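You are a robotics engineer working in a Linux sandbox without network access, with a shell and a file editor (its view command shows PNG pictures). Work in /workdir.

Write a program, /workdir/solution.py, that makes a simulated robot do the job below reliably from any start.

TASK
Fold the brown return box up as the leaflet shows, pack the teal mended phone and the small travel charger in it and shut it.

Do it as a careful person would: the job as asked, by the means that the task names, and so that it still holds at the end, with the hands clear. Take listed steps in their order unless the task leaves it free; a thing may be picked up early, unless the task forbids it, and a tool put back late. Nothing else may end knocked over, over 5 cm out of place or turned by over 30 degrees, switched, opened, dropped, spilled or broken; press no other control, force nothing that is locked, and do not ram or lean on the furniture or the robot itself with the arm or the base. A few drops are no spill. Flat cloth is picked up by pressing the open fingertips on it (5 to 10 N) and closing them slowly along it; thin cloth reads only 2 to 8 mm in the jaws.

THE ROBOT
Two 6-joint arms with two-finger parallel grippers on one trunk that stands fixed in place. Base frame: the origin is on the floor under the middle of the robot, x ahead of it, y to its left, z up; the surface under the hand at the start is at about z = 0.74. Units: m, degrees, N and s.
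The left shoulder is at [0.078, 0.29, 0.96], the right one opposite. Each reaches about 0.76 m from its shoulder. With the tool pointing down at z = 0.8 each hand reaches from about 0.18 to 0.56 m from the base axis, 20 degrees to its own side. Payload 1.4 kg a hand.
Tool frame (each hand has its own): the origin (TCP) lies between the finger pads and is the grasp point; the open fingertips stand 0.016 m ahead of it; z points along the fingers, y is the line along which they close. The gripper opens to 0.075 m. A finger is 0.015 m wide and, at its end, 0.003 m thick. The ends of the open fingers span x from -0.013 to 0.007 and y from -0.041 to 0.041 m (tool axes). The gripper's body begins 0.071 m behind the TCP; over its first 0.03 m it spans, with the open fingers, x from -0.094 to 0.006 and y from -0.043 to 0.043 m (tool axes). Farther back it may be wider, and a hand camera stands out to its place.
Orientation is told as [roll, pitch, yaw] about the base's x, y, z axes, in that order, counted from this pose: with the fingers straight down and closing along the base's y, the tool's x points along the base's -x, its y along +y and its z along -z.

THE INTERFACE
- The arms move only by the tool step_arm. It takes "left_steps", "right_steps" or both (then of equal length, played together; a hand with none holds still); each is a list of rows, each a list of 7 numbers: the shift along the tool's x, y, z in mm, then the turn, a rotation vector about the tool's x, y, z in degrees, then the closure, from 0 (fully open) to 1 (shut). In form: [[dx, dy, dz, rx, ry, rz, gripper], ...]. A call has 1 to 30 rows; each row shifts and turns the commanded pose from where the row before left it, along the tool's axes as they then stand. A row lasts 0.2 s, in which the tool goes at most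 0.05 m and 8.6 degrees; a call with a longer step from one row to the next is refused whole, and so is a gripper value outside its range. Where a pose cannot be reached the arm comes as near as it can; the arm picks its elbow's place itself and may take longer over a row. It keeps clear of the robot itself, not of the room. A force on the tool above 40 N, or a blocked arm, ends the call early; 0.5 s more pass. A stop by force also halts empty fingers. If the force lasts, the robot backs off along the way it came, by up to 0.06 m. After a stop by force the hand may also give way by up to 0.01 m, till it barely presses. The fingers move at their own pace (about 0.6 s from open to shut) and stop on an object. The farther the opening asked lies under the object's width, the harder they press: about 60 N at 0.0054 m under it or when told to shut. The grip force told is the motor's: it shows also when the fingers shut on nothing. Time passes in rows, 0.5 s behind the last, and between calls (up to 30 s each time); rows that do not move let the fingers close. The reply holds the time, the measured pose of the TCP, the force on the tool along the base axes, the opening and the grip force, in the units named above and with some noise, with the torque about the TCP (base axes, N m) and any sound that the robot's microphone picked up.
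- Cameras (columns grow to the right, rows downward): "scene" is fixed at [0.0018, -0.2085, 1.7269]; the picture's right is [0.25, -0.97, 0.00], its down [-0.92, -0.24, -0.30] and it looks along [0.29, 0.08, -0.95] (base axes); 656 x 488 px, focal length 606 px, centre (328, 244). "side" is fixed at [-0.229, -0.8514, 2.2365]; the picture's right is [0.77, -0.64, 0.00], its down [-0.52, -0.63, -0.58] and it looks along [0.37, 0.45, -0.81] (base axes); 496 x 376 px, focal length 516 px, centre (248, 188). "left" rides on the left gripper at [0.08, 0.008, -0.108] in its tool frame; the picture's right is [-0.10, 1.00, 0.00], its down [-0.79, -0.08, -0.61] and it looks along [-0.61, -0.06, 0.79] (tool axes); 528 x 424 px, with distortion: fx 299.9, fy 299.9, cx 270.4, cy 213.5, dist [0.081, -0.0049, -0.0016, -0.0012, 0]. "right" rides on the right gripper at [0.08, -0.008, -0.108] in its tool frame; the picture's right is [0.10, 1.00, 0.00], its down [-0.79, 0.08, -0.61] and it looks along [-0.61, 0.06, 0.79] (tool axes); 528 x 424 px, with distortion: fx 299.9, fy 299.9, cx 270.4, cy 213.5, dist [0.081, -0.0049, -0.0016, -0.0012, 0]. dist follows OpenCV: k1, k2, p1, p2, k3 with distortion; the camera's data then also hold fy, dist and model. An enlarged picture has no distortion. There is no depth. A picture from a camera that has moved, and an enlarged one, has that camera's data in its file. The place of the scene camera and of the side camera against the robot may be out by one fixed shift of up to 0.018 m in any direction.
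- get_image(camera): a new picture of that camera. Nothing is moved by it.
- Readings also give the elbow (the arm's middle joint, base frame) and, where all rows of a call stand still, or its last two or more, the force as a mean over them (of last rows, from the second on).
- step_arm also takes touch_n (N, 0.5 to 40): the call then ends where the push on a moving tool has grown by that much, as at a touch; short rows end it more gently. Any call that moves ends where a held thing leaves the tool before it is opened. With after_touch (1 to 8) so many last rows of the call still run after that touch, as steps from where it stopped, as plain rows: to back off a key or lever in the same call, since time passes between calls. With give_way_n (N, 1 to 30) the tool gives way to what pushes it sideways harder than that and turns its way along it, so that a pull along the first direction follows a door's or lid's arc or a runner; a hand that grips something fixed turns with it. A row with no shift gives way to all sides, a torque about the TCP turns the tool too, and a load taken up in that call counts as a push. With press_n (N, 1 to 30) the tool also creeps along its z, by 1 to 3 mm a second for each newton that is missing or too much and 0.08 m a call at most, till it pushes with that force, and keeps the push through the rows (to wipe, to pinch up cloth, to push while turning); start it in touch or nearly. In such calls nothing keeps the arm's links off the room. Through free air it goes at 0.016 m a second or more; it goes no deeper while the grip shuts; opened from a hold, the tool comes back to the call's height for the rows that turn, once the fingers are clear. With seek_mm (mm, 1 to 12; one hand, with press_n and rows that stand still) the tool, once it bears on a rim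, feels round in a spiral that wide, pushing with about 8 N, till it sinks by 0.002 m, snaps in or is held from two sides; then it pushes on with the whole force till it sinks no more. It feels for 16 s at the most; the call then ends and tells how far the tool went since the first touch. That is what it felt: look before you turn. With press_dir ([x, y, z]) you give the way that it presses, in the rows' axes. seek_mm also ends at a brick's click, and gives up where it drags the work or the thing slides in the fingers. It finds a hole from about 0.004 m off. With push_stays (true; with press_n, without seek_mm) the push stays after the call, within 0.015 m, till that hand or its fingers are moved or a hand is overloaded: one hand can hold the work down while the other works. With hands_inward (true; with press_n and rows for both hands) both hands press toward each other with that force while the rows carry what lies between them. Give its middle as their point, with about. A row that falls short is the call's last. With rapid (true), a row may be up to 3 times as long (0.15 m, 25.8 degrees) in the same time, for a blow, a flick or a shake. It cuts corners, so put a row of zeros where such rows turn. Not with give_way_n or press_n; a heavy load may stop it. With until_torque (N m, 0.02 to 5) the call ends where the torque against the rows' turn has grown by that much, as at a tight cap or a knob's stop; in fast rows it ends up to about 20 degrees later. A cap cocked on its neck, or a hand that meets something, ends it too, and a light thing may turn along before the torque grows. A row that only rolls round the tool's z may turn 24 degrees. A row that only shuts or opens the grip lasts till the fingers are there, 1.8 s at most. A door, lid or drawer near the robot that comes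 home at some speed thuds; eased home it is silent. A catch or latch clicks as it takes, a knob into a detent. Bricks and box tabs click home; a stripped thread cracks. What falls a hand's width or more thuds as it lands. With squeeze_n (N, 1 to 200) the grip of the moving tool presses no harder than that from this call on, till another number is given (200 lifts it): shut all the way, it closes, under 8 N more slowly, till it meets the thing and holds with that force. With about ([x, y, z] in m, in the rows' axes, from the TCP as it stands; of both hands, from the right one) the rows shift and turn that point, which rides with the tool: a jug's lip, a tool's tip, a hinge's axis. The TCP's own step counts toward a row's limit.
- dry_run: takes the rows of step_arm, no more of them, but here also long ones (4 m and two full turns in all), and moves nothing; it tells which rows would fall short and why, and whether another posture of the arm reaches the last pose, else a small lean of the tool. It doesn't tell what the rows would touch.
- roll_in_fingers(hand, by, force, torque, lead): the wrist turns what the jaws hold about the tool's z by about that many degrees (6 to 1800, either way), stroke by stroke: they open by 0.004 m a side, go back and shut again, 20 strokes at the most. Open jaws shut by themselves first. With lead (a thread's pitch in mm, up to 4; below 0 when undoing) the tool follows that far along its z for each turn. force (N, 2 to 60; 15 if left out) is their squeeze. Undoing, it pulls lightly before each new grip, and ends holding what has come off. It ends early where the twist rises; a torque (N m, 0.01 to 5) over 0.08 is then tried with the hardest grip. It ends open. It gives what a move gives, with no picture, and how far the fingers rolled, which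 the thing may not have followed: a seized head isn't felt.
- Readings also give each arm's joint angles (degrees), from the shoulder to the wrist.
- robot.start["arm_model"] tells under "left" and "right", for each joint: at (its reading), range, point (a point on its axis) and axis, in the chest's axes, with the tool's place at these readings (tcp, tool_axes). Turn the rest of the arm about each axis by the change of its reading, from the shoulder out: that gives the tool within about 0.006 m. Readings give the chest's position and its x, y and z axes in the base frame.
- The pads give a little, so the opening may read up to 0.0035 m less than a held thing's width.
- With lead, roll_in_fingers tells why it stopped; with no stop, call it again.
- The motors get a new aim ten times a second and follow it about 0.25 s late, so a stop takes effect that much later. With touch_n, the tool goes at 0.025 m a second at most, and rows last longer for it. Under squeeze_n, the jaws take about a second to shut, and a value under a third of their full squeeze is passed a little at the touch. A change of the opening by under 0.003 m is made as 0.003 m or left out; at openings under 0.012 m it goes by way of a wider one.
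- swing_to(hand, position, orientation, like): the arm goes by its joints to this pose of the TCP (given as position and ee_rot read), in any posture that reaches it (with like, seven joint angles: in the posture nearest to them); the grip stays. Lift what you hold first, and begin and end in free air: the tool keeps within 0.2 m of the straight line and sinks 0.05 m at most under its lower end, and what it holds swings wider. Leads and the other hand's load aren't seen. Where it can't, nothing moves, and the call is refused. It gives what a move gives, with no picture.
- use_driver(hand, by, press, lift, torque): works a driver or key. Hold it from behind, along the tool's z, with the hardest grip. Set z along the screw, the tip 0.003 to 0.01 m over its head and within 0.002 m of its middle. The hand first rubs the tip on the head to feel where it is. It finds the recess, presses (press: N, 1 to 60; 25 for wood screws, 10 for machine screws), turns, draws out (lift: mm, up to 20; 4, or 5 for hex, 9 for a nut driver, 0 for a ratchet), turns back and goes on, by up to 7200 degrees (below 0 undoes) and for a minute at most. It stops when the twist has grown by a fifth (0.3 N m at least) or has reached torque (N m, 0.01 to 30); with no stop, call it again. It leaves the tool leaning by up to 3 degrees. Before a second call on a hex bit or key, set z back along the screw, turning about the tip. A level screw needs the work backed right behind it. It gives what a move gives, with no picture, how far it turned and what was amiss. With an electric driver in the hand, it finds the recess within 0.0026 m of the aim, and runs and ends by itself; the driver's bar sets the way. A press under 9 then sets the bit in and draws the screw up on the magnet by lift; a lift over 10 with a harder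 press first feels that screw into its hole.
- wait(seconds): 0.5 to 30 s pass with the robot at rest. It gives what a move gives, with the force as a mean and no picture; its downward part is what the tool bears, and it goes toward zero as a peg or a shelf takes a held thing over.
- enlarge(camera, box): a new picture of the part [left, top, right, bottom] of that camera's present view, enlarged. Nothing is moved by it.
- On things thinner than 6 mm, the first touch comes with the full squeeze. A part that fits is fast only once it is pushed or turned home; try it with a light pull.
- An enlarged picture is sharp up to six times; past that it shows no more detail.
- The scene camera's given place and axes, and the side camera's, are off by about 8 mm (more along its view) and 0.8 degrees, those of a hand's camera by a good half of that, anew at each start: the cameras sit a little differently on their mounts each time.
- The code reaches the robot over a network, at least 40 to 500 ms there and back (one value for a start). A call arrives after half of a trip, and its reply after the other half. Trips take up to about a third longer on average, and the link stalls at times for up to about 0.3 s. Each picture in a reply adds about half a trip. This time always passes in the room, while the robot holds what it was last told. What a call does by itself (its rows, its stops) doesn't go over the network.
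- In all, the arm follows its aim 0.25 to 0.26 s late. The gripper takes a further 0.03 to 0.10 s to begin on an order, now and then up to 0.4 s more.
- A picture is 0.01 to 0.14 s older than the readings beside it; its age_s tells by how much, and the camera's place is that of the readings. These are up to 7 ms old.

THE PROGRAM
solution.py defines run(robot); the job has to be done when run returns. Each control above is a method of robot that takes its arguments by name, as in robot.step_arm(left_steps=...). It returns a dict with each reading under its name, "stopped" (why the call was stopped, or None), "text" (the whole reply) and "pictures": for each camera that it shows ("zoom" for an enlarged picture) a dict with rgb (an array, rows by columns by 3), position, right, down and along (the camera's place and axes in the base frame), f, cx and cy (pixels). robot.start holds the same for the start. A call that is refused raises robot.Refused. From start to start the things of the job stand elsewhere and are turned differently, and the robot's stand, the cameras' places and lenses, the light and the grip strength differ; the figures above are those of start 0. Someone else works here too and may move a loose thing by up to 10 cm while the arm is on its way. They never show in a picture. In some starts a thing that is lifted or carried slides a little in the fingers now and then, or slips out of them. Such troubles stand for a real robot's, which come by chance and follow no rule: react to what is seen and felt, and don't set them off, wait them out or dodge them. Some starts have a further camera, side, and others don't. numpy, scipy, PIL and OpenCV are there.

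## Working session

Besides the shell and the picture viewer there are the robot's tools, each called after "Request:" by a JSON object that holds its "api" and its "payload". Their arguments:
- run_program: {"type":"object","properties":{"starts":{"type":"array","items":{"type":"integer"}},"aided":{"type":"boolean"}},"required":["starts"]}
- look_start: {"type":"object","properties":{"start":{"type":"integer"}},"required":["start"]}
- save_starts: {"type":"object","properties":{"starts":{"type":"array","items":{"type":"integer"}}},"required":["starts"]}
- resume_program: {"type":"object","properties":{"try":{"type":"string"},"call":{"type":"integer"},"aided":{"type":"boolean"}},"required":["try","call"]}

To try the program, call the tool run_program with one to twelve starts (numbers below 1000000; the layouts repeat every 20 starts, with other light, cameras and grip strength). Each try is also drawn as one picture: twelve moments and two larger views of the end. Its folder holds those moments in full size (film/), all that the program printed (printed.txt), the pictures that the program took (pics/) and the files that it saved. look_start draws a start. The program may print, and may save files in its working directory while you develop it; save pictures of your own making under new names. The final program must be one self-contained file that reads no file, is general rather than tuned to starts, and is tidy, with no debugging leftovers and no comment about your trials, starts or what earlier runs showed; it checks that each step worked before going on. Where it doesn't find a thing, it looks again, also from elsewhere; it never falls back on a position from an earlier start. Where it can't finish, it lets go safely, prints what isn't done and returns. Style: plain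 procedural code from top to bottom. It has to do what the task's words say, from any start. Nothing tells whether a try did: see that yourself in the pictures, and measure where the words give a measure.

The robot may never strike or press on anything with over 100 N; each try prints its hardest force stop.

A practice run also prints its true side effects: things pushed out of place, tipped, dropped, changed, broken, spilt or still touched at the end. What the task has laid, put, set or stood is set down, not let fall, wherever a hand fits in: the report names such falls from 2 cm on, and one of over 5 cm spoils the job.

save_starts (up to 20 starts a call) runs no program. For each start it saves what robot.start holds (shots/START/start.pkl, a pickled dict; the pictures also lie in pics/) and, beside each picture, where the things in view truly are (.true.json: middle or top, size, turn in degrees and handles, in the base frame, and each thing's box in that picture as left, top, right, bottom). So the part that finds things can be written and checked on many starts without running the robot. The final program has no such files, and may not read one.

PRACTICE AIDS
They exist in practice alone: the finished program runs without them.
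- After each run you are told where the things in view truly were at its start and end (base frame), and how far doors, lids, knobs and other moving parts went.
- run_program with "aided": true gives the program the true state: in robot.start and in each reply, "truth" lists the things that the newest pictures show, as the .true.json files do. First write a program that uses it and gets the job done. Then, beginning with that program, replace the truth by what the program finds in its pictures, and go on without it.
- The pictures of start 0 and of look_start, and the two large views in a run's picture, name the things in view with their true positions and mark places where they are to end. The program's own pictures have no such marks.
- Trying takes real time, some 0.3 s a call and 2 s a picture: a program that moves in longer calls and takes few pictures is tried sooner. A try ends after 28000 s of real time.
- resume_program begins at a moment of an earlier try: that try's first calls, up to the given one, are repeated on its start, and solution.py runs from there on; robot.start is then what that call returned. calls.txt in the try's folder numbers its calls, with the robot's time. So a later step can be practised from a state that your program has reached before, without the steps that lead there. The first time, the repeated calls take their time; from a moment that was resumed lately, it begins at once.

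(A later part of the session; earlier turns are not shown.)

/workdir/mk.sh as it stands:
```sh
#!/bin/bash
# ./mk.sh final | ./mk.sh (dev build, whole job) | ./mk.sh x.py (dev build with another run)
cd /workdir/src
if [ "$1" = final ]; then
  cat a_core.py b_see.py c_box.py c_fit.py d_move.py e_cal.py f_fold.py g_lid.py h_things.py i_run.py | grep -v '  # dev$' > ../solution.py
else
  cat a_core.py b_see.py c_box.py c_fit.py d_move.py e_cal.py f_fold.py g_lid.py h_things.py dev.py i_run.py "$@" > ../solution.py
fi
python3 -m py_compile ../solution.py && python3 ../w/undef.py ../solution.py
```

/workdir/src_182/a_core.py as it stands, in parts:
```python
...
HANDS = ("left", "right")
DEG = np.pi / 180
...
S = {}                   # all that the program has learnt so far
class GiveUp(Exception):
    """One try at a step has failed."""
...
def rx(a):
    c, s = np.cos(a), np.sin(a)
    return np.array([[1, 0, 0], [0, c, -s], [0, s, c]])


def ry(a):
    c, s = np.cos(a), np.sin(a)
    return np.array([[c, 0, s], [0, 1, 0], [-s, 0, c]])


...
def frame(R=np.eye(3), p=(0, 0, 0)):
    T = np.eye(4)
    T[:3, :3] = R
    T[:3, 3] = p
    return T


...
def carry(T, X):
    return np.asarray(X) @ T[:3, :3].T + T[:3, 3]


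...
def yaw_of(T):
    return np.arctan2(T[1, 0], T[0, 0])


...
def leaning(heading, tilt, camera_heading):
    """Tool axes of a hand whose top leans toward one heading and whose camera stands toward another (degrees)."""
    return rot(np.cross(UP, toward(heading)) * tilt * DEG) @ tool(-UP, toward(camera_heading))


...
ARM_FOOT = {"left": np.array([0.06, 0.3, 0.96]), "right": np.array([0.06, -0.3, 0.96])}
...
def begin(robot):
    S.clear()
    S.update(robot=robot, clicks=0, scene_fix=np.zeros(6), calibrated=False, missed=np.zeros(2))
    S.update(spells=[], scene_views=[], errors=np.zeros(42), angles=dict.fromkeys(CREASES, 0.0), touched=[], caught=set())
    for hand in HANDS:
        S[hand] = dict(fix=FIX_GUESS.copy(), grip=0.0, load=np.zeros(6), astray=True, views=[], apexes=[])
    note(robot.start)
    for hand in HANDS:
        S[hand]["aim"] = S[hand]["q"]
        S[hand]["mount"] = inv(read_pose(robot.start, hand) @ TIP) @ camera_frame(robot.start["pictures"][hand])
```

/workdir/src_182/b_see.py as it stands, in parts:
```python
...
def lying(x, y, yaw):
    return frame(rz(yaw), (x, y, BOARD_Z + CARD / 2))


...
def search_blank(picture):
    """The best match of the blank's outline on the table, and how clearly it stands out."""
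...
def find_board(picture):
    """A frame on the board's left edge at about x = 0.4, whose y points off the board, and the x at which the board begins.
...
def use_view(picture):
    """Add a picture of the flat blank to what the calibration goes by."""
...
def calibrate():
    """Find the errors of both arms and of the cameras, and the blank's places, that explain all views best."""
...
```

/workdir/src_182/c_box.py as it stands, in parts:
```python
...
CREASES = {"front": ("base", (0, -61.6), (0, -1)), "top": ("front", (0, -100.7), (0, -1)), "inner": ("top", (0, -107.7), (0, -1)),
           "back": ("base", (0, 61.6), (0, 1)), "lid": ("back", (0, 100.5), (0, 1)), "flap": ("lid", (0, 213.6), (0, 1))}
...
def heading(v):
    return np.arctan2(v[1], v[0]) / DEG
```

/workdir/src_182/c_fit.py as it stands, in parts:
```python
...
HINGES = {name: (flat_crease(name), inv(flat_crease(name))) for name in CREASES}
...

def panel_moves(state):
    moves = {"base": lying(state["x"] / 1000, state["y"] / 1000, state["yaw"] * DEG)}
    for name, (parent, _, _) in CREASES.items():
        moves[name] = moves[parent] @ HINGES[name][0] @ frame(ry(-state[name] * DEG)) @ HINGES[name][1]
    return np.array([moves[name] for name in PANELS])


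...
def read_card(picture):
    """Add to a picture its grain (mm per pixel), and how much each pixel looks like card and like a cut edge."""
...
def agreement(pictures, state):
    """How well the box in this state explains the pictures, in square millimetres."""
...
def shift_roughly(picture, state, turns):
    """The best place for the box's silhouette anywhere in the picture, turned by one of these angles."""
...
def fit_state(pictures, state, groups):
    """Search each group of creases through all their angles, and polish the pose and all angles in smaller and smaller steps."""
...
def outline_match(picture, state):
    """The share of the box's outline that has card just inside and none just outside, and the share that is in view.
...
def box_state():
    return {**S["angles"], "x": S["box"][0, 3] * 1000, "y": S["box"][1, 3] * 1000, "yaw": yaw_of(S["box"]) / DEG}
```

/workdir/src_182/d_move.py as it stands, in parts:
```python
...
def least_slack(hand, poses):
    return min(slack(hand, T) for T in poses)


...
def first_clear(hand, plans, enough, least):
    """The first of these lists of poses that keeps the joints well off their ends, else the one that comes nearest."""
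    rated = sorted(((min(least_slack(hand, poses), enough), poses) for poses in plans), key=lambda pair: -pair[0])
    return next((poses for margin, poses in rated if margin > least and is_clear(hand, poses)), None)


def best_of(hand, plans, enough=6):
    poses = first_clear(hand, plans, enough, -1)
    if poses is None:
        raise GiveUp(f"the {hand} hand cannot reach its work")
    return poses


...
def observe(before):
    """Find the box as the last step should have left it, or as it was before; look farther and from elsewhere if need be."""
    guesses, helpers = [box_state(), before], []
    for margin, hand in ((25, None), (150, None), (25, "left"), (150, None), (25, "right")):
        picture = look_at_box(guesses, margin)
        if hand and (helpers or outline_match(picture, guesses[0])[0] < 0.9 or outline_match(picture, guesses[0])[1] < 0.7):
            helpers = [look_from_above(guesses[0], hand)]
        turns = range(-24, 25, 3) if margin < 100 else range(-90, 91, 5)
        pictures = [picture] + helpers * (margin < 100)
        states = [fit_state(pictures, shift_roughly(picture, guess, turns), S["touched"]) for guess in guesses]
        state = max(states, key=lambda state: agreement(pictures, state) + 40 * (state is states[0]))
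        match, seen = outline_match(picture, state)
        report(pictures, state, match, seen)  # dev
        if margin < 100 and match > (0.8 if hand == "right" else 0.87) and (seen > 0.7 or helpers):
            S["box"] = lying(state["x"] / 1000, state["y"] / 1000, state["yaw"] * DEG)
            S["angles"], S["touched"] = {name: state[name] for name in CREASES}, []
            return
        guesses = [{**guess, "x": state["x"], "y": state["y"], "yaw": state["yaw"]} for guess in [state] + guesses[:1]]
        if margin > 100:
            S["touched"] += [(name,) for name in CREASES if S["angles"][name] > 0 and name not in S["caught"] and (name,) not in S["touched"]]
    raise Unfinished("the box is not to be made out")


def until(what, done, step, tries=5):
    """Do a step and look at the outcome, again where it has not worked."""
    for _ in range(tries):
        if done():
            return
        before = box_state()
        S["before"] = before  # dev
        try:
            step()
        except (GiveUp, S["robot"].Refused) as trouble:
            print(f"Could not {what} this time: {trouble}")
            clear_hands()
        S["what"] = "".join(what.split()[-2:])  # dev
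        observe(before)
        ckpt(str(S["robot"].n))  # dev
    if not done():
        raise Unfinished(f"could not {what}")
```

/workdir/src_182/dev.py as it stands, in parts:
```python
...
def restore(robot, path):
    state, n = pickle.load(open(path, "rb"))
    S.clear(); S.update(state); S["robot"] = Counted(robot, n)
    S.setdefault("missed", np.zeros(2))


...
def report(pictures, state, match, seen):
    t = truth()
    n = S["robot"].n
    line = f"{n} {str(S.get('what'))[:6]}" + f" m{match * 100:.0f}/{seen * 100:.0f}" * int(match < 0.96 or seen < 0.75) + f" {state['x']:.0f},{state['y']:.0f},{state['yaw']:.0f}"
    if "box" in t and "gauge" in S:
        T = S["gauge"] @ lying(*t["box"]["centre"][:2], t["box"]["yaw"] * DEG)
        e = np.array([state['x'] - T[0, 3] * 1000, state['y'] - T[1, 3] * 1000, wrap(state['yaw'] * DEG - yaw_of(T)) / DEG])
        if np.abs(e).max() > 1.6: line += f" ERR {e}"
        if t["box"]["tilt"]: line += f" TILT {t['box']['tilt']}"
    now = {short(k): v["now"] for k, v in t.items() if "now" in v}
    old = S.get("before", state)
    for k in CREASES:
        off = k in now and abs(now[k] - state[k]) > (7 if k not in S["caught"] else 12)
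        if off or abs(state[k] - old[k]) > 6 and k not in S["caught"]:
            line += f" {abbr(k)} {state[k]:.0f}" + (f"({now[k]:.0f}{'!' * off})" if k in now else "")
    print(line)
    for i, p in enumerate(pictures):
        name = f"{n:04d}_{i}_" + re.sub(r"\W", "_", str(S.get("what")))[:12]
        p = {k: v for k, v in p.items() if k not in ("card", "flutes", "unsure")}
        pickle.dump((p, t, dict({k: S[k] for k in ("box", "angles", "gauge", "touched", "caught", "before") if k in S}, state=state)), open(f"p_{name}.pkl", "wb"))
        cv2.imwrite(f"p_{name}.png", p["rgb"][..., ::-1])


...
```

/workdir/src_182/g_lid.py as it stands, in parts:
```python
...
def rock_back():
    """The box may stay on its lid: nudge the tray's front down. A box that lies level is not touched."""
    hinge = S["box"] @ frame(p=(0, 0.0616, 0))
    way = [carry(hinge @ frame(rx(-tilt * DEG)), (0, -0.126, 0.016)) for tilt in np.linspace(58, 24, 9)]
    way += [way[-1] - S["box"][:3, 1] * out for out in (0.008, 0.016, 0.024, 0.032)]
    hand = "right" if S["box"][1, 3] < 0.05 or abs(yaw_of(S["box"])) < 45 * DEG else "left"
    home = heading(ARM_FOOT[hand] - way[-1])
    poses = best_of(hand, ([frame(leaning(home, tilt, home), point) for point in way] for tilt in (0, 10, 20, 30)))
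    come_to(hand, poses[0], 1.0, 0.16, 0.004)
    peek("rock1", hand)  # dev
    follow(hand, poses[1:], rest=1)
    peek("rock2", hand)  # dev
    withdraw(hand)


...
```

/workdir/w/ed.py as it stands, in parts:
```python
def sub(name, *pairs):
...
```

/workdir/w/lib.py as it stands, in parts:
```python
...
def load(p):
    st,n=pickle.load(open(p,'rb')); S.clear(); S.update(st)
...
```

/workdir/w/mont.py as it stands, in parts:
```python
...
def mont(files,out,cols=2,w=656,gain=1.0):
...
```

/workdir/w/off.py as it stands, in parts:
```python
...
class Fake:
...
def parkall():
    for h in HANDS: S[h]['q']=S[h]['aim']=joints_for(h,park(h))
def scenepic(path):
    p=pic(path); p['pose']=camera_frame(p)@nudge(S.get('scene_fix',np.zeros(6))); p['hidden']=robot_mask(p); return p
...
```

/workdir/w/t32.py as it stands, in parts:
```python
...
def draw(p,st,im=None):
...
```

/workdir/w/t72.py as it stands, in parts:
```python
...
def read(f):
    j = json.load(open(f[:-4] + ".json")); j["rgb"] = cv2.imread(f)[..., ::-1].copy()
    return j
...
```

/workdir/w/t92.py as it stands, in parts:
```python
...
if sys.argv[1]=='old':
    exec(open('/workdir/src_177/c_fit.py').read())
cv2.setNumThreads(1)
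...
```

View /workdir/runs/182_start1038/film.png

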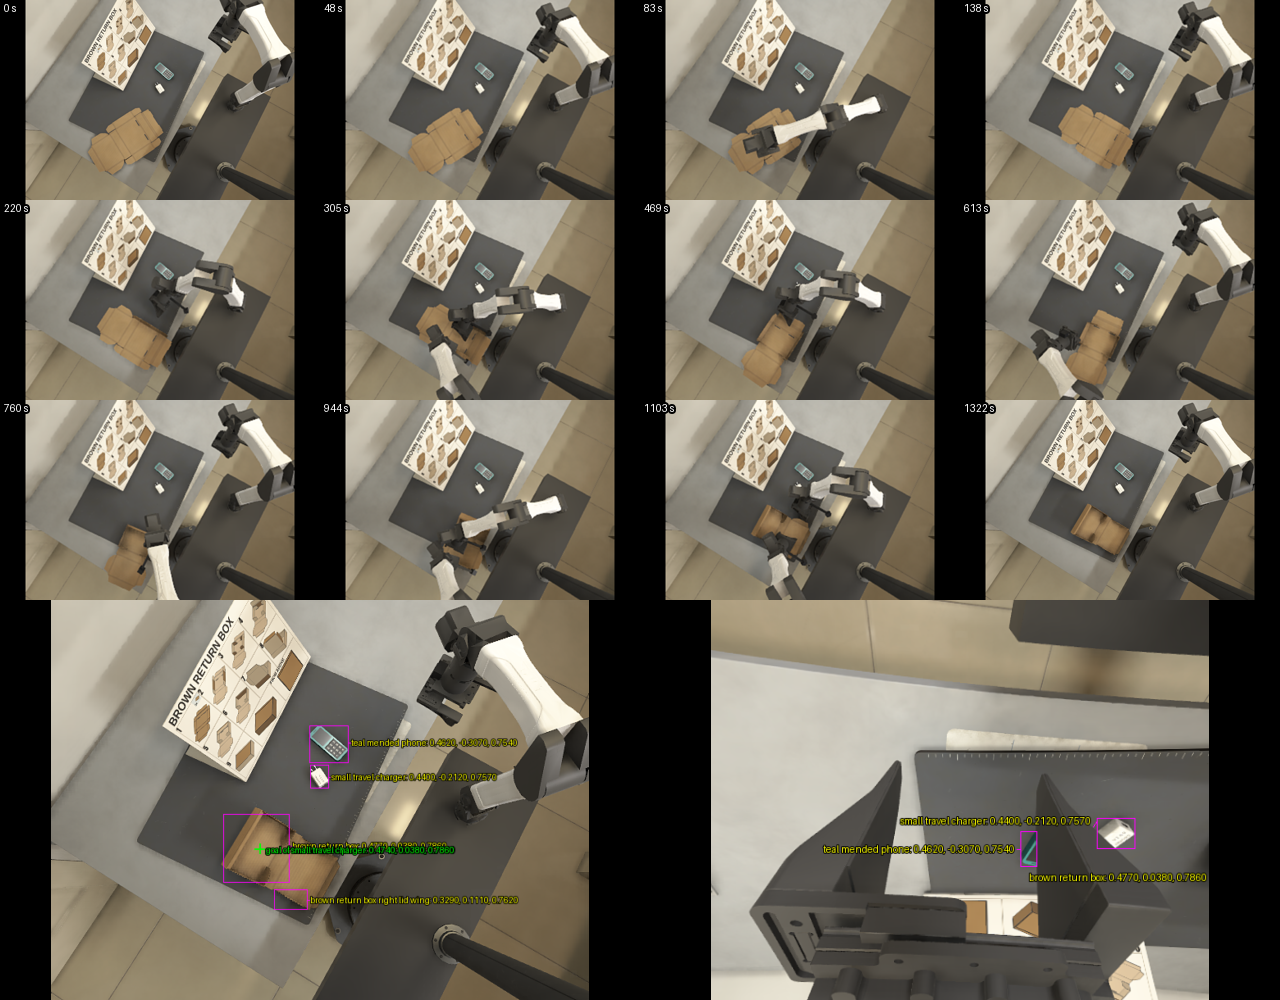

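```bash
cd /workdir && cat > w/e1.py <<'EOF'
from ed import *
sub("c_fit.py",('''    for name, (parent, _, _) in CREASES.items():
        moves[name] = moves[parent] @''','''    if state["tipped"]:
        moves["base"] = moves["base"] @ HINGES["back"][0] @ frame(ry(state["back"] * DEG)) @ HINGES["back"][1]
    for name, (parent, _, _) in CREASES.items():
        moves[name] = moves[parent] @'''),
('''def panel_moves(state):
''','''def panel_moves(state):
    """Where each panel is. A tipped box rests on its back wall and lid, with the tray in the air."""
'''),
('''"yaw": yaw_of(S["box"]) / DEG}''','''"yaw": yaw_of(S["box"]) / DEG, "tipped": S["tipped"]}'''))
sub("a_core.py",('''calibrated=False, missed''','''calibrated=False, tipped=False, missed'''))
sub("d_move.py",('''            S["angles"], S["touched"] = {name: state[name] for name in CREASES}, []
''','''            S["angles"], S["tipped"], S["touched"] = {name: state[name] for name in CREASES}, state["tipped"], []
'''),
('''        guesses = [{**guess, "x": state["x"], "y": state["y"], "yaw": state["yaw"]} for guess in [state] + guesses[:1]]
''','''        guesses = [state, box_state()] + [{**box_state(), "tipped": True}] * (S["angles"]["back"] > 15)
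        guesses = [{**guess, "x": state["x"], "y": state["y"], "yaw": state["yaw"]} for guess in guesses]
'''),
('''    """Do a step and look at the outcome, again where it has not worked."""
    for _ in range(tries):
        if done():
''','''    """Do a step and look at the outcome, again where it has not worked. A box that has been left tipped is set level first."""
    for _ in range(tries):
        if done() and not S["tipped"]:
'''),
('''            step()
        except (GiveUp, S["robot"].Refused) as trouble:''','''            (rock_back if S["tipped"] else step)()
        except (GiveUp, S["robot"].Refused) as trouble:'''),
('''    if not done():
        raise Unfinished''','''    if not done() or S["tipped"]:
        raise Unfinished'''))
sub("g_lid.py",('''    hand = "right" if S["box"][1, 3] < 0.05 or abs(yaw_of(S["box"])) < 45 * DEG else "left"
    home = heading(ARM_FOOT[hand] - way[-1])
    poses = best_of(hand, ([frame(leaning(home, tilt, home), point) for point in way] for tilt in (0, 10, 20, 30)))
''','''    for hand in HANDS[::-1] if S["box"][1, 3] < 0.02 or abs(yaw_of(S["box"])) < 45 * DEG else HANDS:
        home = heading(ARM_FOOT[hand] - way[-1])
        poses = first_clear(hand, ([frame(leaning(home, tilt, home), point) for point in way] for tilt in (0, 10, 20, 30, 38)), 6, -1)
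        if poses is not None:
            break
    else:
        raise GiveUp("neither hand can reach the tray's front")
    S["tipped"] = False
'''))
sub("dev.py",('''    S.setdefault("missed", np.zeros(2))
''','''    S.setdefault("missed", np.zeros(2)); S.setdefault("tipped", False)
'''),('''    if "box" in t and "gauge" in S:
        T = S''','''    line += " TIPPED" * state["tipped"]
    if "box" in t and "gauge" in S:
        T = S'''))
EOF
PYTHONPATH=w python3 w/e1.py; cat > w/t90.py <<'EOF'
exec(open('/workdir/w/t32.py').read().split("if __name__")[0])
d='/workdir/runs/182_start1038/pics/'
begin(Fake(98)); parkall()
S['scene']=scenepic(d+'003_scene')
_,S['box']=search_blank(S['scene']); S['spells'].append(S['box'])
use_view(scenepic(d+'004_zoom')); calibrate(); S['calibrated']=True
S['edge'],S['near']=find_board(S['scene']); print(S['box'][:3,3]*1000,S['edge'][:3,3]*1000,yaw_of(S['edge'])/DEG,S['near'])
S['box']=lying(.49,.03,91*DEG)
S['angles'].update({'front':90,'top':90,'inner':90,'left side':90,'right side':90,'left front ear':90,'right front ear':90,'left back ear':90,'right back ear':90,'back':40,'flap':62,'left wing':92})
S['caught']={'front','top','inner','left side','right side','left front ear','right front ear'}
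ims=[]
def show(p,st): 
    ims.extend([draw(p,st)])
for f,tips in (('683_zoom',(0,1)),('752_zoom',(0,1)),('753_zoom',(0,1)),('754_zoom',(0,1))):
  p=read_card(scenepic(d+f))
  for t in tips:
    g={**box_state(),'tipped':t}
    st=fit_state([p],shift_roughly(p,g,range(-24,25,3)),[('back','lid'),('right wing',)])
    print(f,{k:round(st[k]) for k in ('x','y','yaw','back','lid','flap','left wing','right wing','tipped')},np.array(outline_match(p,st))*100,round(agreement([p],st)))
    show(p,st)
  if f=='683_zoom': S['angles']['right wing']=89
mont(ims,'/workdir/w/m.png',4,400,1.0)
for y in (0.0,0.02,0.04,0.08):
  for x in (0.48,0.5):
    S['box']=lying(x,y,90*DEG)
    hinge = S["box"] @ frame(p=(0, 0.0616, 0))
    way = [carry(hinge @ frame(rx(-tilt * DEG)), (0, -0.126, 0.016)) for tilt in np.linspace(58, 24, 9)]
    way += [way[-1] - S["box"][:3, 1] * out for out in (0.008, 0.016, 0.024, 0.032)]
    print(x,y,[[round(least_slack(hand,[frame(leaning(home, tilt, home), point) for point in way])) for tilt in (0,10,20,30,38)] for hand in HANDS for home in [heading(ARM_FOOT[hand] - way[-1])]])
EOF
python3 w/t90.py
```

```text
[427.1  86.9 747.4] [399.9 162.7 746. ] 6.031498042911621 0.2551618943040117
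683_zoom {'x': 490, 'y': 46, 'yaw': 94, 'back': 38, 'lid': 1, 'flap': 62, 'left wing': 94, 'right wing': 2, 'tipped': 0} [100. 100.] 49049
683_zoom {'x': 513, 'y': 47, 'yaw': 94, 'back': 44, 'lid': 28, 'flap': 58, 'left wing': 90, 'right wing': 0, 'tipped': 1} [ 76.6 100. ] 46782
752_zoom {'x': 473, 'y': 44, 'yaw': 94, 'back': 8, 'lid': 15, 'flap': 63, 'left wing': 101, 'right wing': 91, 'tipped': 0} [ 72.6 100. ] 48862
752_zoom {'x': 493, 'y': 41, 'yaw': 92, 'back': 40, 'lid': 1, 'flap': 62, 'left wing': 93, 'right wing': 93, 'tipped': 1} [ 99.9 100. ] 51897
753_zoom {'x': 474, 'y': 45, 'yaw': 94, 'back': 20, 'lid': 3, 'flap': 58, 'left wing': 102, 'right wing': 91, 'tipped': 0} [67.9 99.9] 49221
753_zoom {'x': 493, 'y': 41, 'yaw': 91, 'back': 40, 'lid': 2, 'flap': 62, 'left wing': 90, 'right wing': 95, 'tipped': 1} [99.8 99.9] 51820
754_zoom {'x': 471, 'y': 44, 'yaw': 95, 'back': 23, 'lid': 0, 'flap': 62, 'left wing': 105, 'right wing': 90, 'tipped': 0} [ 63.5 100. ] 48432
754_zoom {'x': 492, 'y': 41, 'yaw': 91, 'back': 39, 'lid': 2, 'flap': 62, 'left wing': 91, 'right wing': 95, 'tipped': 1} [ 99.6 100. ] 51759
0.48 0.0 [[-8, -8, -8, 34, 52], [-8, -8, -8, 34, 52]]
0.5 0.0 [[-8, -8, -8, 21, 44], [-8, -8, -8, 21, 44]]
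0.48 0.02 [[-8, -8, -8, 39, 56], [-8, -8, -8, 27, 47]]
0.5 0.02 [[-8, -8, -8, 29, 49], [-8, -8, -8, 11, 39]]
0.48 0.04 [[-8, -8, 12, 44, 57], [-8, -8, -8, 18, 42]]
0.5 0.04 [[-8, -8, -8, 35, 53], [-8, -8, -8, -8, 32]]
0.48 0.08 [[-8, -8, 28, 52, 53], [-8, -8, -8, -8, 28]]
0.5 0.08 [[-8, -8, 11, 44, 56], [-8, -8, -8, -8, 14]]
```

View /workdir/w/m.png

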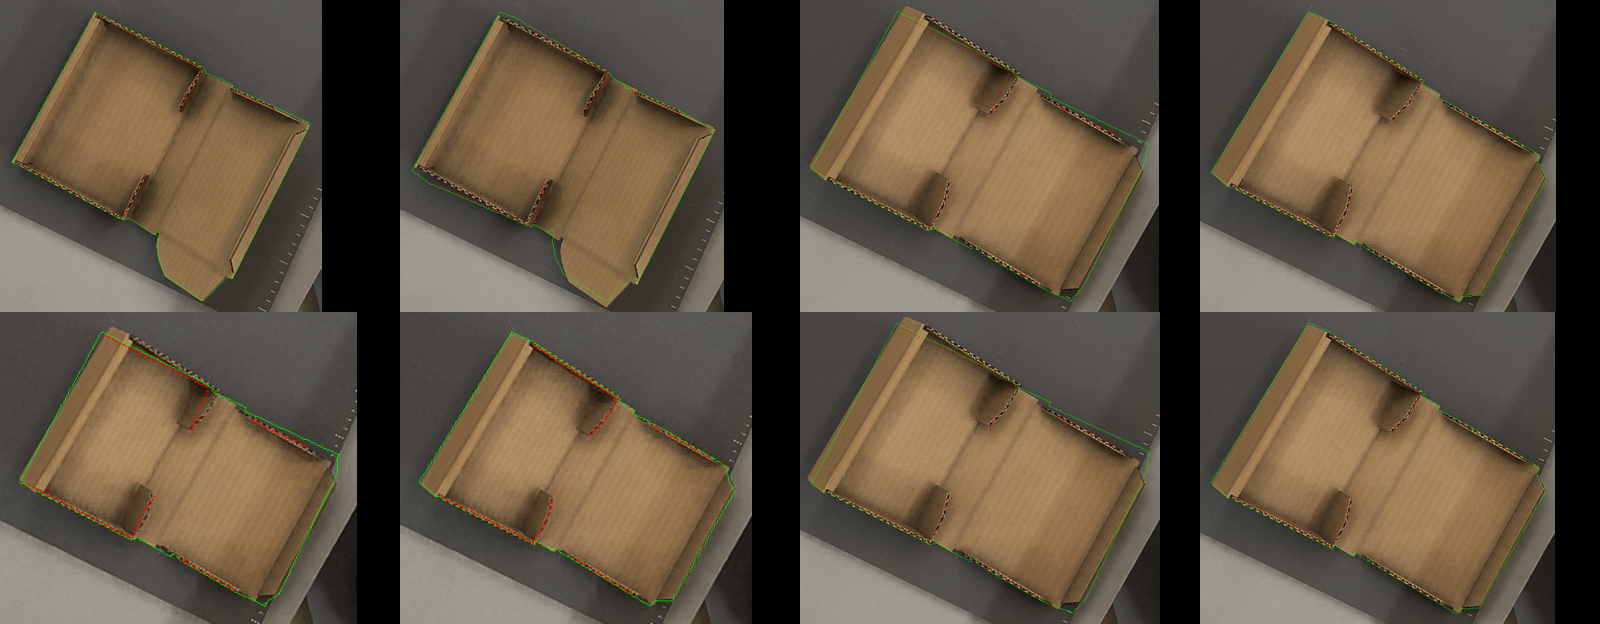

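```bash
cd /workdir && cat > w/e1.py <<'EOF'
from ed import *
sub("d_move.py",('''    guesses, helpers = [box_state(), before], []
''','''    tipped = [{**box_state(), "tipped": True}] * (15 < S["angles"]["back"] < 70)
    guesses, helpers = [box_state(), before] + tipped, []
'''),
('''        guesses = [state, box_state()] + [{**box_state(), "tipped": True}] * (S["angles"]["back"] > 15)
        guesses = [{**guess, "x": state["x"], "y": state["y"], "yaw": state["yaw"]} for guess in guesses]
''','''        guesses = [{**guess, "x": state["x"], "y": state["y"], "yaw": state["yaw"]} for guess in [state, box_state()] + tipped]
'''),
('''    """Find the box as the last step should have left it, or as it was before; look farther and from elsewhere if need be."""''',
'''    """Find the box as the last step should have left it, as it was before, or tipped; look farther and from elsewhere if need be."""'''))
EOF
PYTHONPATH=w python3 w/e1.py; grep -n "def observe" -A24 src/d_move.py; cat > w/t94.py <<'EOF'
import sys,pickle,glob,re,time
from multiprocessing import Pool
exec(open('/workdir/w/t32.py').read().split("if __name__")[0])
cv2.setNumThreads(1)
def one(f):
    d=f.rsplit('/',1)[0]
    st,_=pickle.load(open(d+'/ck_cal.pkl','rb')); S.update(st)
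    p,t,s=pickle.load(open(f,'rb')); S.update(s); read_card(p); S['tipped']=False
    if not 15<S['angles']['back']<70 or p['grain']>1.0: return None
    guesses=[box_state(),{**s['before'],'tipped':False},{**box_state(),'tipped':True}]
    states=[fit_state([p],shift_roughly(p,g,range(-24,25,3)),S['touched']) for g in guesses]
    a=[agreement([p],q) for q in states]
    return f[14:],round(max(a[:2])-a[2]),round(outline_match(p,states[0])[0]*100),round(outline_match(p,states[2])[0]*100),round(states[2]['back']),round(states[2]['lid'])
if __name__=='__main__':
    fs=sorted(glob.glob('/workdir/runs/17[12]_*/p_0[0-9][0-9][0-9]_0_*.pkl'))
    with Pool(2) as P: r=[x for x in P.map(one,fs) if x]
    r.sort(key=lambda x:x[1]); print(len(r)); [print(x) for x in r[:10]]
EOF
export OMP_NUM_THREADS=1; python3 w/t94.py
```

```text
235:def observe(before):
236-    """Find the box as the last step should have left it, as it was before, or tipped; look farther and from elsewhere if need be."""
237-    tipped = [{**box_state(), "tipped": True}] * (15 < S["angles"]["back"] < 70)
238-    guesses, helpers = [box_state(), before] + tipped, []
239-    for margin, hand in ((25, None), (150, None), (25, "left"), (150, None), (25, "right")):
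240-        picture = look_at_box(guesses, margin)
241-        if hand and (helpers or outline_match(picture, guesses[0])[0] < 0.9 or outline_match(picture, guesses[0])[1] < 0.7):
242-            helpers = [look_from_above(guesses[0], hand)]
243-        turns = range(-24, 25, 3) if margin < 100 else range(-90, 91, 5)
244-        pictures = [picture] + helpers * (margin < 100)
245-        states = [fit_state(pictures, shift_roughly(picture, guess, turns), S["touched"]) for guess in guesses]
246-        state = max(states, key=lambda state: agreement(pictures, state) + 40 * (state is states[0]))
247-        match, seen = outline_match(picture, state)
248-        report(pictures, state, match, seen)  # dev
249-        if margin < 100 and match > (0.8 if hand == "right" else 0.87) and (seen > 0.7 or helpers):
250-            S["box"] = lying(state["x"] / 1000, state["y"] / 1000, state["yaw"] * DEG)
251-            S["angles"], S["tipped"], S["touched"] = {name: state[name] for name in CREASES}, state["tipped"], []
252-            return
253-        guesses = [{**guess, "x": state["x"], "y": state["y"], "yaw": state["yaw"]} for guess in [state, box_state()] + tipped]
254-        if margin > 100:
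255-            S["touched"] += [(name,) for name in CREASES if S["angles"][name] > 0 and name not in S["caught"] and (name,) not in S["touched"]]
256-    raise Unfinished("the box is not to be made out")
257-
258-
259-def until(what, done, step, tries=5):
165
('172_start63/p_0613_0_lid_sflap.pkl', -660, 89, 100, 5, 48)
('172_start63/p_0824_0_thebox.pkl', 95, 100, 100, 3, 47)
('172_start63/p_0971_0_rightwing.pkl', 105, 100, 100, 5, 46)
('172_start63/p_0899_0_leftwing.pkl', 112, 100, 100, 4, 46)
('172_start63/p_0505_0_backwall.pkl', 116, 93, 100, 2, 49)
('172_start63/p_0621_0_lid_sflap.pkl', 117, 100, 100, 4, 48)
('172_start63/p_0547_0_backwall.pkl', 152, 91, 100, 3, 59)
('172_start63/p_0629_0_lid_sflap.pkl', 155, 100, 100, 3, 49)
('172_start67/p_0716_0_rightwing.pkl', 254, 100, 100, 3, 43)
('171_start58/p_0738_0_rightwing.pkl', 479, 100, 98, 3, 46)
```

```bash
cd /workdir && cat > w/e1.py <<'EOF'
from ed import *
sub("d_move.py",('''            S["angles"], S["tipped"], S["touched"] = {name: state[name] for name in CREASES}, state["tipped"], []
''','''            S["angles"], S["touched"] = {name: state[name] for name in CREASES}, []
            S["tipped"] = state["tipped"] and state["back"] > 12
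'''))
EOF
PYTHONPATH=w python3 w/e1.py; cat > src/x.py <<'EOF'


real_rock_back = rock_back


def rock_back():
    if S["tipped"] or S.get("blind"):
        print("ROCK", end=" ")
        real_rock_back()
        S["blind"] = True
EOF
./mk.sh x.py
```

```text
twice: {'rock_back'} lines 2590 longest 239
```

Request:
{"api": "run_program", "payload": {"starts": [1038,98,1058,1031,1032,1033,1034,1035,1036,1037,1039,1008]}}

```text
start 1038: the program crashed; ended at 1003 s after 544 calls; force stops 1, the hardest at 40 N; side effects: none; picture: runs/183_start1038/film.png
truly, at the start (base frame, m): brown return box middle [0.426, 0.084, 0.747], turned -26.0 degrees; teal mended phone middle [0.462, -0.308, 0.754], turned -12.0 degrees; brown return box inside top [0.426, 0.086, 0.749], turned -26.0 degrees; small travel charger middle [0.44, -0.213, 0.757], turned -26.0 degrees; brown return box left lid wing middle [0.413, 0.267, 0.747], turned to 0.0 degrees (shut 90.0, open 0.0); brown return box left back ear middle [0.37, 0.2, 0.747], turned to 0.0 degrees (shut 90.0, open 0.0); brown return box lid flap middle [0.525, 0.29, 0.747], turned to -0.0 degrees (shut 90.0, open 0.0); brown return box lid middle [0.494, 0.226, 0.747], turned to -0.0 degrees (shut 90.0, open 0.0); brown return box left side middle [0.335, 0.128, 0.747], turned to 0.0 degrees (shut 90.0, open 0.0); brown return box back wall middle [0.461, 0.157, 0.747], turned to 0.0 degrees (shut 90.0, open 0.0)
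truly, at the end (base frame, m): brown return box middle [0.355, 0.001, 0.787], turned 5.0 degrees; teal mended phone middle [0.462, -0.307, 0.754], turned -12.0 degrees; brown return box inside top [0.355, 0.004, 0.787], turned 5.0 degrees; small travel charger middle [0.44, -0.212, 0.757], turned -26.0 degrees; brown return box lid flap middle [0.336, 0.206, 0.764], turned to 63.9 degrees (shut 90.0, open 0.0); brown return box left lid wing middle [0.251, 0.138, 0.749], turned to 0.3 degrees (shut 90.0, open 0.0); brown return box lid middle [0.342, 0.144, 0.749], turned to 1.2 degrees (shut 90.0, open 0.0); brown return box right lid wing middle [0.432, 0.155, 0.749], turned to 0.1 degrees (shut 90.0, open 0.0)
truly, parts that move: brown return box left lid wing turns from 90 (shut) to 0 (open) degrees: 0 at the start, 0 to 0.3 on the way, 0.3 at the end; brown return box left back ear turns from 90 (shut) to 0 (open) degrees: 0 at the start, -4.4 to 169.1 on the way, 93.7 at the end; brown return box lid flap turns from 90 (shut) to 0 (open) degrees: -0 at the start, -1.1 to 110.8 on the way, 63.9 at the end; brown return box lid turns from 90 (shut) to 0 (open) degrees: -0 at the start, -0.5 to 16.1 on the way, 1.2 at the end; brown return box left side turns from 90 (shut) to 0 (open) degrees: 0 at the start, -2.1 to 136.4 on the way, 88.8 at the end; brown return box back wall turns from 90 (shut) to 0 (open) degrees: 0 at the start, -1.2 to 90.9 on the way, 39.8 at the end; brown return box left front ear turns from 90 (shut) to 0 (open) degrees: 0 at the start, -4.4 to 148.2 on the way, 89.5 at the end; brown return box front wall turns from 90 (shut) to 0 (open) degrees: -0 at the start, -1 to 91.8 on the way, 89.3 at the end
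cal [(7, 4), (7, 8)] edge 0.163 5 0.26
42 thebox 432,87,-26
64 board' 377,82,-85
105 firsts 382,89,-86 Rside 72
f 1.4 r 58 f 3.5 c -5 167 second 392,84,-85 Lside 80
189 thebox 394,90,-2
300 theear 394,95,-2 LfrE 82 LbkE 93 RfrE 84 RbkE 94
322 thebox 390,91,6
f 2.5 f 2.5 >> 405 click, click STOP press_on_:1762/press_tab row 3 (left hand): the force on the tool passed its limit a
417 frontw 387,100,6
438 thebox 361,-13,6
483 backwa 362,-13,6 bk 42
f 3.5 r 58 f 2.8 c 1 Traceback (most recent call last):
  File "<frozen runpy>", line 203, in _run_module_as_main
  File "<frozen runpy>", line 88, in _run_code
  File "solution.py", line 2575, in run
    until(*steps[0])
    ~~~~~^^^^^^^^^^^
  File "solution.py", line 1305, in until
    observe(before)
    ~~~~~~~^^^^^^^^
  File "solution.py", line 1269, in observe
    tipped = [{**box_state(), "tipped": True}] * (15 < S["angles"]["back"] < 70)
             ~~~~~~~~~~~~~~~~~~~~~~~~~~~~~~~~~~^~~~~~~~~~~~~~~~~~~~~~~~~~~~~~~~~
TypeError: can't multiply sequence by non-int of type 'numpy.bool'

start 98: the program crashed; ended at 790 s after 543 calls; force stops 0; side effects: none; picture: runs/183_start98/film.png
truly, at the start (base frame, m): brown return box middle [0.426, 0.084, 0.747], turned -26.0 degrees; teal mended phone middle [0.462, -0.308, 0.754], turned -12.0 degrees; brown return box inside top [0.426, 0.086, 0.749], turned -26.0 degrees; small travel charger middle [0.44, -0.213, 0.757], turned -26.0 degrees; brown return box left side middle [0.335, 0.128, 0.747], turned to 0.0 degrees (shut 90.0, open 0.0); brown return box left front ear middle [0.299, 0.054, 0.747], turned to 0.0 degrees (shut 90.0, open 0.0); brown return box front wall middle [0.39, 0.011, 0.747], turned to -0.0 degrees (shut 90.0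, open 0.0); brown return box wall top middle [0.38, -0.01, 0.747], turned to -0.0 degrees (shut 90.0, open 0.0); brown return box left back ear middle [0.37, 0.2, 0.747], turned to 0.0 degrees (shut 90.0, open 0.0); brown return box inner wall middle [0.37, -0.03, 0.747], turned to 0.0 degrees (shut 90.0, open 0.0); brown return box back wall middle [0.461, 0.157, 0.747], turned to 0.0 degrees (shut 90.0, open 0.0); brown return box left lid wing middle [0.413, 0.267, 0.747], turned to 0.0 degrees (shut 90.0, open 0.0); brown return box right side middle [0.517, 0.04, 0.747], turned to -0.0 degrees (shut 90.0, open 0.0); brown return box right front ear middle [0.48, -0.034, 0.747], turned to -0.0 degrees (shut 90.0, open 0.0); brown return box lid middle [0.494, 0.226, 0.747], turned to -0.0 degrees (shut 90.0, open 0.0); brown return box right back ear middle [0.551, 0.113, 0.747], turned to 0.0 degrees (shut 90.0, open 0.0)
truly, at the end (base frame, m): brown return box middle [0.354, -0.001, 0.786], turned 6.0 degrees; teal mended phone middle [0.462, -0.307, 0.754], turned -12.0 degrees; brown return box inside top [0.354, 0.002, 0.786], turned 6.0 degrees; small travel charger middle [0.44, -0.212, 0.757], turned -26.0 degrees; brown return box lid flap middle [0.334, 0.206, 0.761], turned to 61.9 degrees (shut 90.0, open 0.0); brown return box left lid wing middle [0.249, 0.136, 0.748], turned to 0.3 degrees (shut 90.0, open 0.0); brown return box lid middle [0.34, 0.142, 0.748], turned to 0.2 degrees (shut 90.0, open 0.0); brown return box right lid wing middle [0.43, 0.154, 0.748], turned to 0.1 degrees (shut 90.0, open 0.0)
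truly, parts that move: brown return box left side turns from 90 (shut) to 0 (open) degrees: 0 at the start, -1.4 to 134.1 on the way, 88.7 at the end; brown return box left front ear turns from 90 (shut) to 0 (open) degrees: 0 at the start, -0.4 to 149.1 on the way, 89.5 at the end; brown return box front wall turns from 90 (shut) to 0 (open) degrees: -0 at the start, -1 to 91.8 on the way, 89.3 at the end; brown return box wall top turns from 90 (shut) to 0 (open) degrees: -0 at the start, -0.2 to 98.2 on the way, 80.6 at the end; brown return box left back ear turns from 90 (shut) to 0 (open) degrees: 0 at the start, -0.4 to 168 on the way, 89.7 at the end; brown return box inner wall turns from 90 (shut) to 0 (open) degrees: 0 at the start, 0 to 108.7 on the way, 98.2 at the end; brown return box back wall turns from 90 (shut) to 0 (open) degrees: 0 at the start, -1.1 to 90.7 on the way, 38.8 at the end; brown return box left lid wing turns from 90 (shut) to 0 (open) degrees: 0 at the start, 0 to 0.3 on the way, 0.3 at the end
cal [(7, 6), (7, 8)] edge 0.164 5 0.26
42 thebox 432,86,-26
64 board' 378,85,-85
111 firsts 381,91,-86 Rside 72
f 1.4 r 58 f 2.1 c -4 169 second 389,85,-85 Lside 73
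192 thebox 393,91,-2
298 theear 394,94,-2 LfrE 80 LbkE 91 RfrE 82 RbkE 90
321 thebox m95/100 392,93,5
f 2.5 f 2.5 >> 403 click, click p 4 418 frontw 387,100,5
439 thebox 362,-14,6
481 backwa 361,-16,6 bk 35 lid 11
f 3.5 r 58 f 3.5 c 0 Traceback (most recent call last):
  File "<frozen runpy>", line 203, in _run_module_as_main
  File "<frozen runpy>", line 88, in _run_code
  File "solution.py", line 2575, in run
    until(*steps[0])
    ~~~~~^^^^^^^^^^^
  File "solution.py", line 1305, in until
    observe(before)
    ~~~~~~~^^^^^^^^
  File "solution.py", line 1269, in observe
    tipped = [{**box_state(), "tipped": True}] * (15 < S["angles"]["back"] < 70)
             ~~~~~~~~~~~~~~~~~~~~~~~~~~~~~~~~~~^~~~~~~~~~~~~~~~~~~~~~~~~~~~~~~~~
TypeError: can't multiply sequence by non-int of type 'numpy.bool'

start 1058: the program crashed; ended at 1043 s after 703 calls; force stops 0; side effects: none; picture: runs/183_start1058/film.png
truly, at the start (base frame, m): brown return box middle [0.426, 0.084, 0.747], turned -26.0 degrees; teal mended phone middle [0.462, -0.308, 0.754], turned -12.0 degrees; brown return box inside top [0.426, 0.086, 0.749], turned -26.0 degrees; small travel charger middle [0.44, -0.213, 0.757], turned -26.0 degrees; brown return box left lid wing middle [0.413, 0.267, 0.747], turned to 0.0 degrees (shut 90.0, open 0.0); brown return box left back ear middle [0.37, 0.2, 0.747], turned to 0.0 degrees (shut 90.0, open 0.0); brown return box lid flap middle [0.525, 0.29, 0.747], turned to -0.0 degrees (shut 90.0, open 0.0); brown return box lid middle [0.494, 0.226, 0.747], turned to -0.0 degrees (shut 90.0, open 0.0); brown return box left side middle [0.335, 0.128, 0.747], turned to 0.0 degrees (shut 90.0, open 0.0); brown return box back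 wall middle [0.461, 0.157, 0.747], turned to 0.0 degrees (shut 90.0, open 0.0)
truly, at the end (base frame, m): brown return box middle [0.355, -0.002, 0.787], turned 6.0 degrees; teal mended phone middle [0.462, -0.308, 0.754], turned -12.0 degrees; brown return box inside top [0.355, 0.0, 0.787], turned 6.0 degrees; small travel charger middle [0.44, -0.212, 0.757], turned -26.0 degrees; brown return box lid flap middle [0.335, 0.201, 0.771], turned to 67.0 degrees (shut 90.0, open 0.0); brown return box left lid wing middle [0.25, 0.134, 0.752], turned to 0.3 degrees (shut 90.0, open 0.0); brown return box lid middle [0.341, 0.14, 0.752], turned to 4.5 degrees (shut 90.0, open 0.0); brown return box right lid wing middle [0.432, 0.152, 0.752], turned to 0.1 degrees (shut 90.0, open 0.0)
truly, parts that move: brown return box left lid wing turns from 90 (shut) to 0 (open) degrees: 0 at the start, 0 to 0.3 on the way, 0.3 at the end; brown return box left back ear turns from 90 (shut) to 0 (open) degrees: 0 at the start, -13.8 to 168.2 on the way, 90.5 at the end; brown return box lid flap turns from 90 (shut) to 0 (open) degrees: -0 at the start, -1.4 to 118 on the way, 67 at the end; brown return box lid turns from 90 (shut) to 0 (open) degrees: -0 at the start, -1.9 to 21.1 on the way, 4.5 at the end; brown return box left side turns from 90 (shut) to 0 (open) degrees: 0 at the start, -1.3 to 140.9 on the way, 89.7 at the end; brown return box back wall turns from 90 (shut) to 0 (open) degrees: 0 at the start, -1.4 to 90.8 on the way, 39.5 at the end; brown return box left front ear turns from 90 (shut) to 0 (open) degrees: 0 at the start, -13.9 to 150.1 on the way, 89.5 at the end; brown return box front wall turns from 90 (shut) to 0 (open) degrees: -0 at the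 start, -0.8 to 91.9 on the way, 89.2 at the end
cal [(7, 2), (7, 8)] edge 0.162 5 0.262
42 thebox 434,85,-26
61 board' 397,88,-83
107 firsts 398,89,-83 Rside 72
f 1.4 r 58 f 9.1 c -6 176 second 407,82,-81 Lside 82
199 thebox 399,86,-9
218 thebox 390,92,7
326 theear 391,93,7 LfrE 81 LbkE 91 RfrE 81 RbkE 94
f 6.0 f 6.0 p 8 p 8 STOP ease_off:373/press_on_ row 2 (left hand): the held thing left the tool; the comman
p 5 p 8 p 8 516 frontw 391,101,8 fr 90 top 89 inner 91 Lside 88 LfrE 90 Rside 90 RfrE 90
p 8 p 8 576 thetab 386,102,8
595 thebox 360,-15,7
639 backwa 364,-17,6 bk 39 lid 11
f 3.5 r 58 f 4.2 c 0 Traceback (most recent call last):
  File "<frozen runpy>", line 203, in _run_module_as_main
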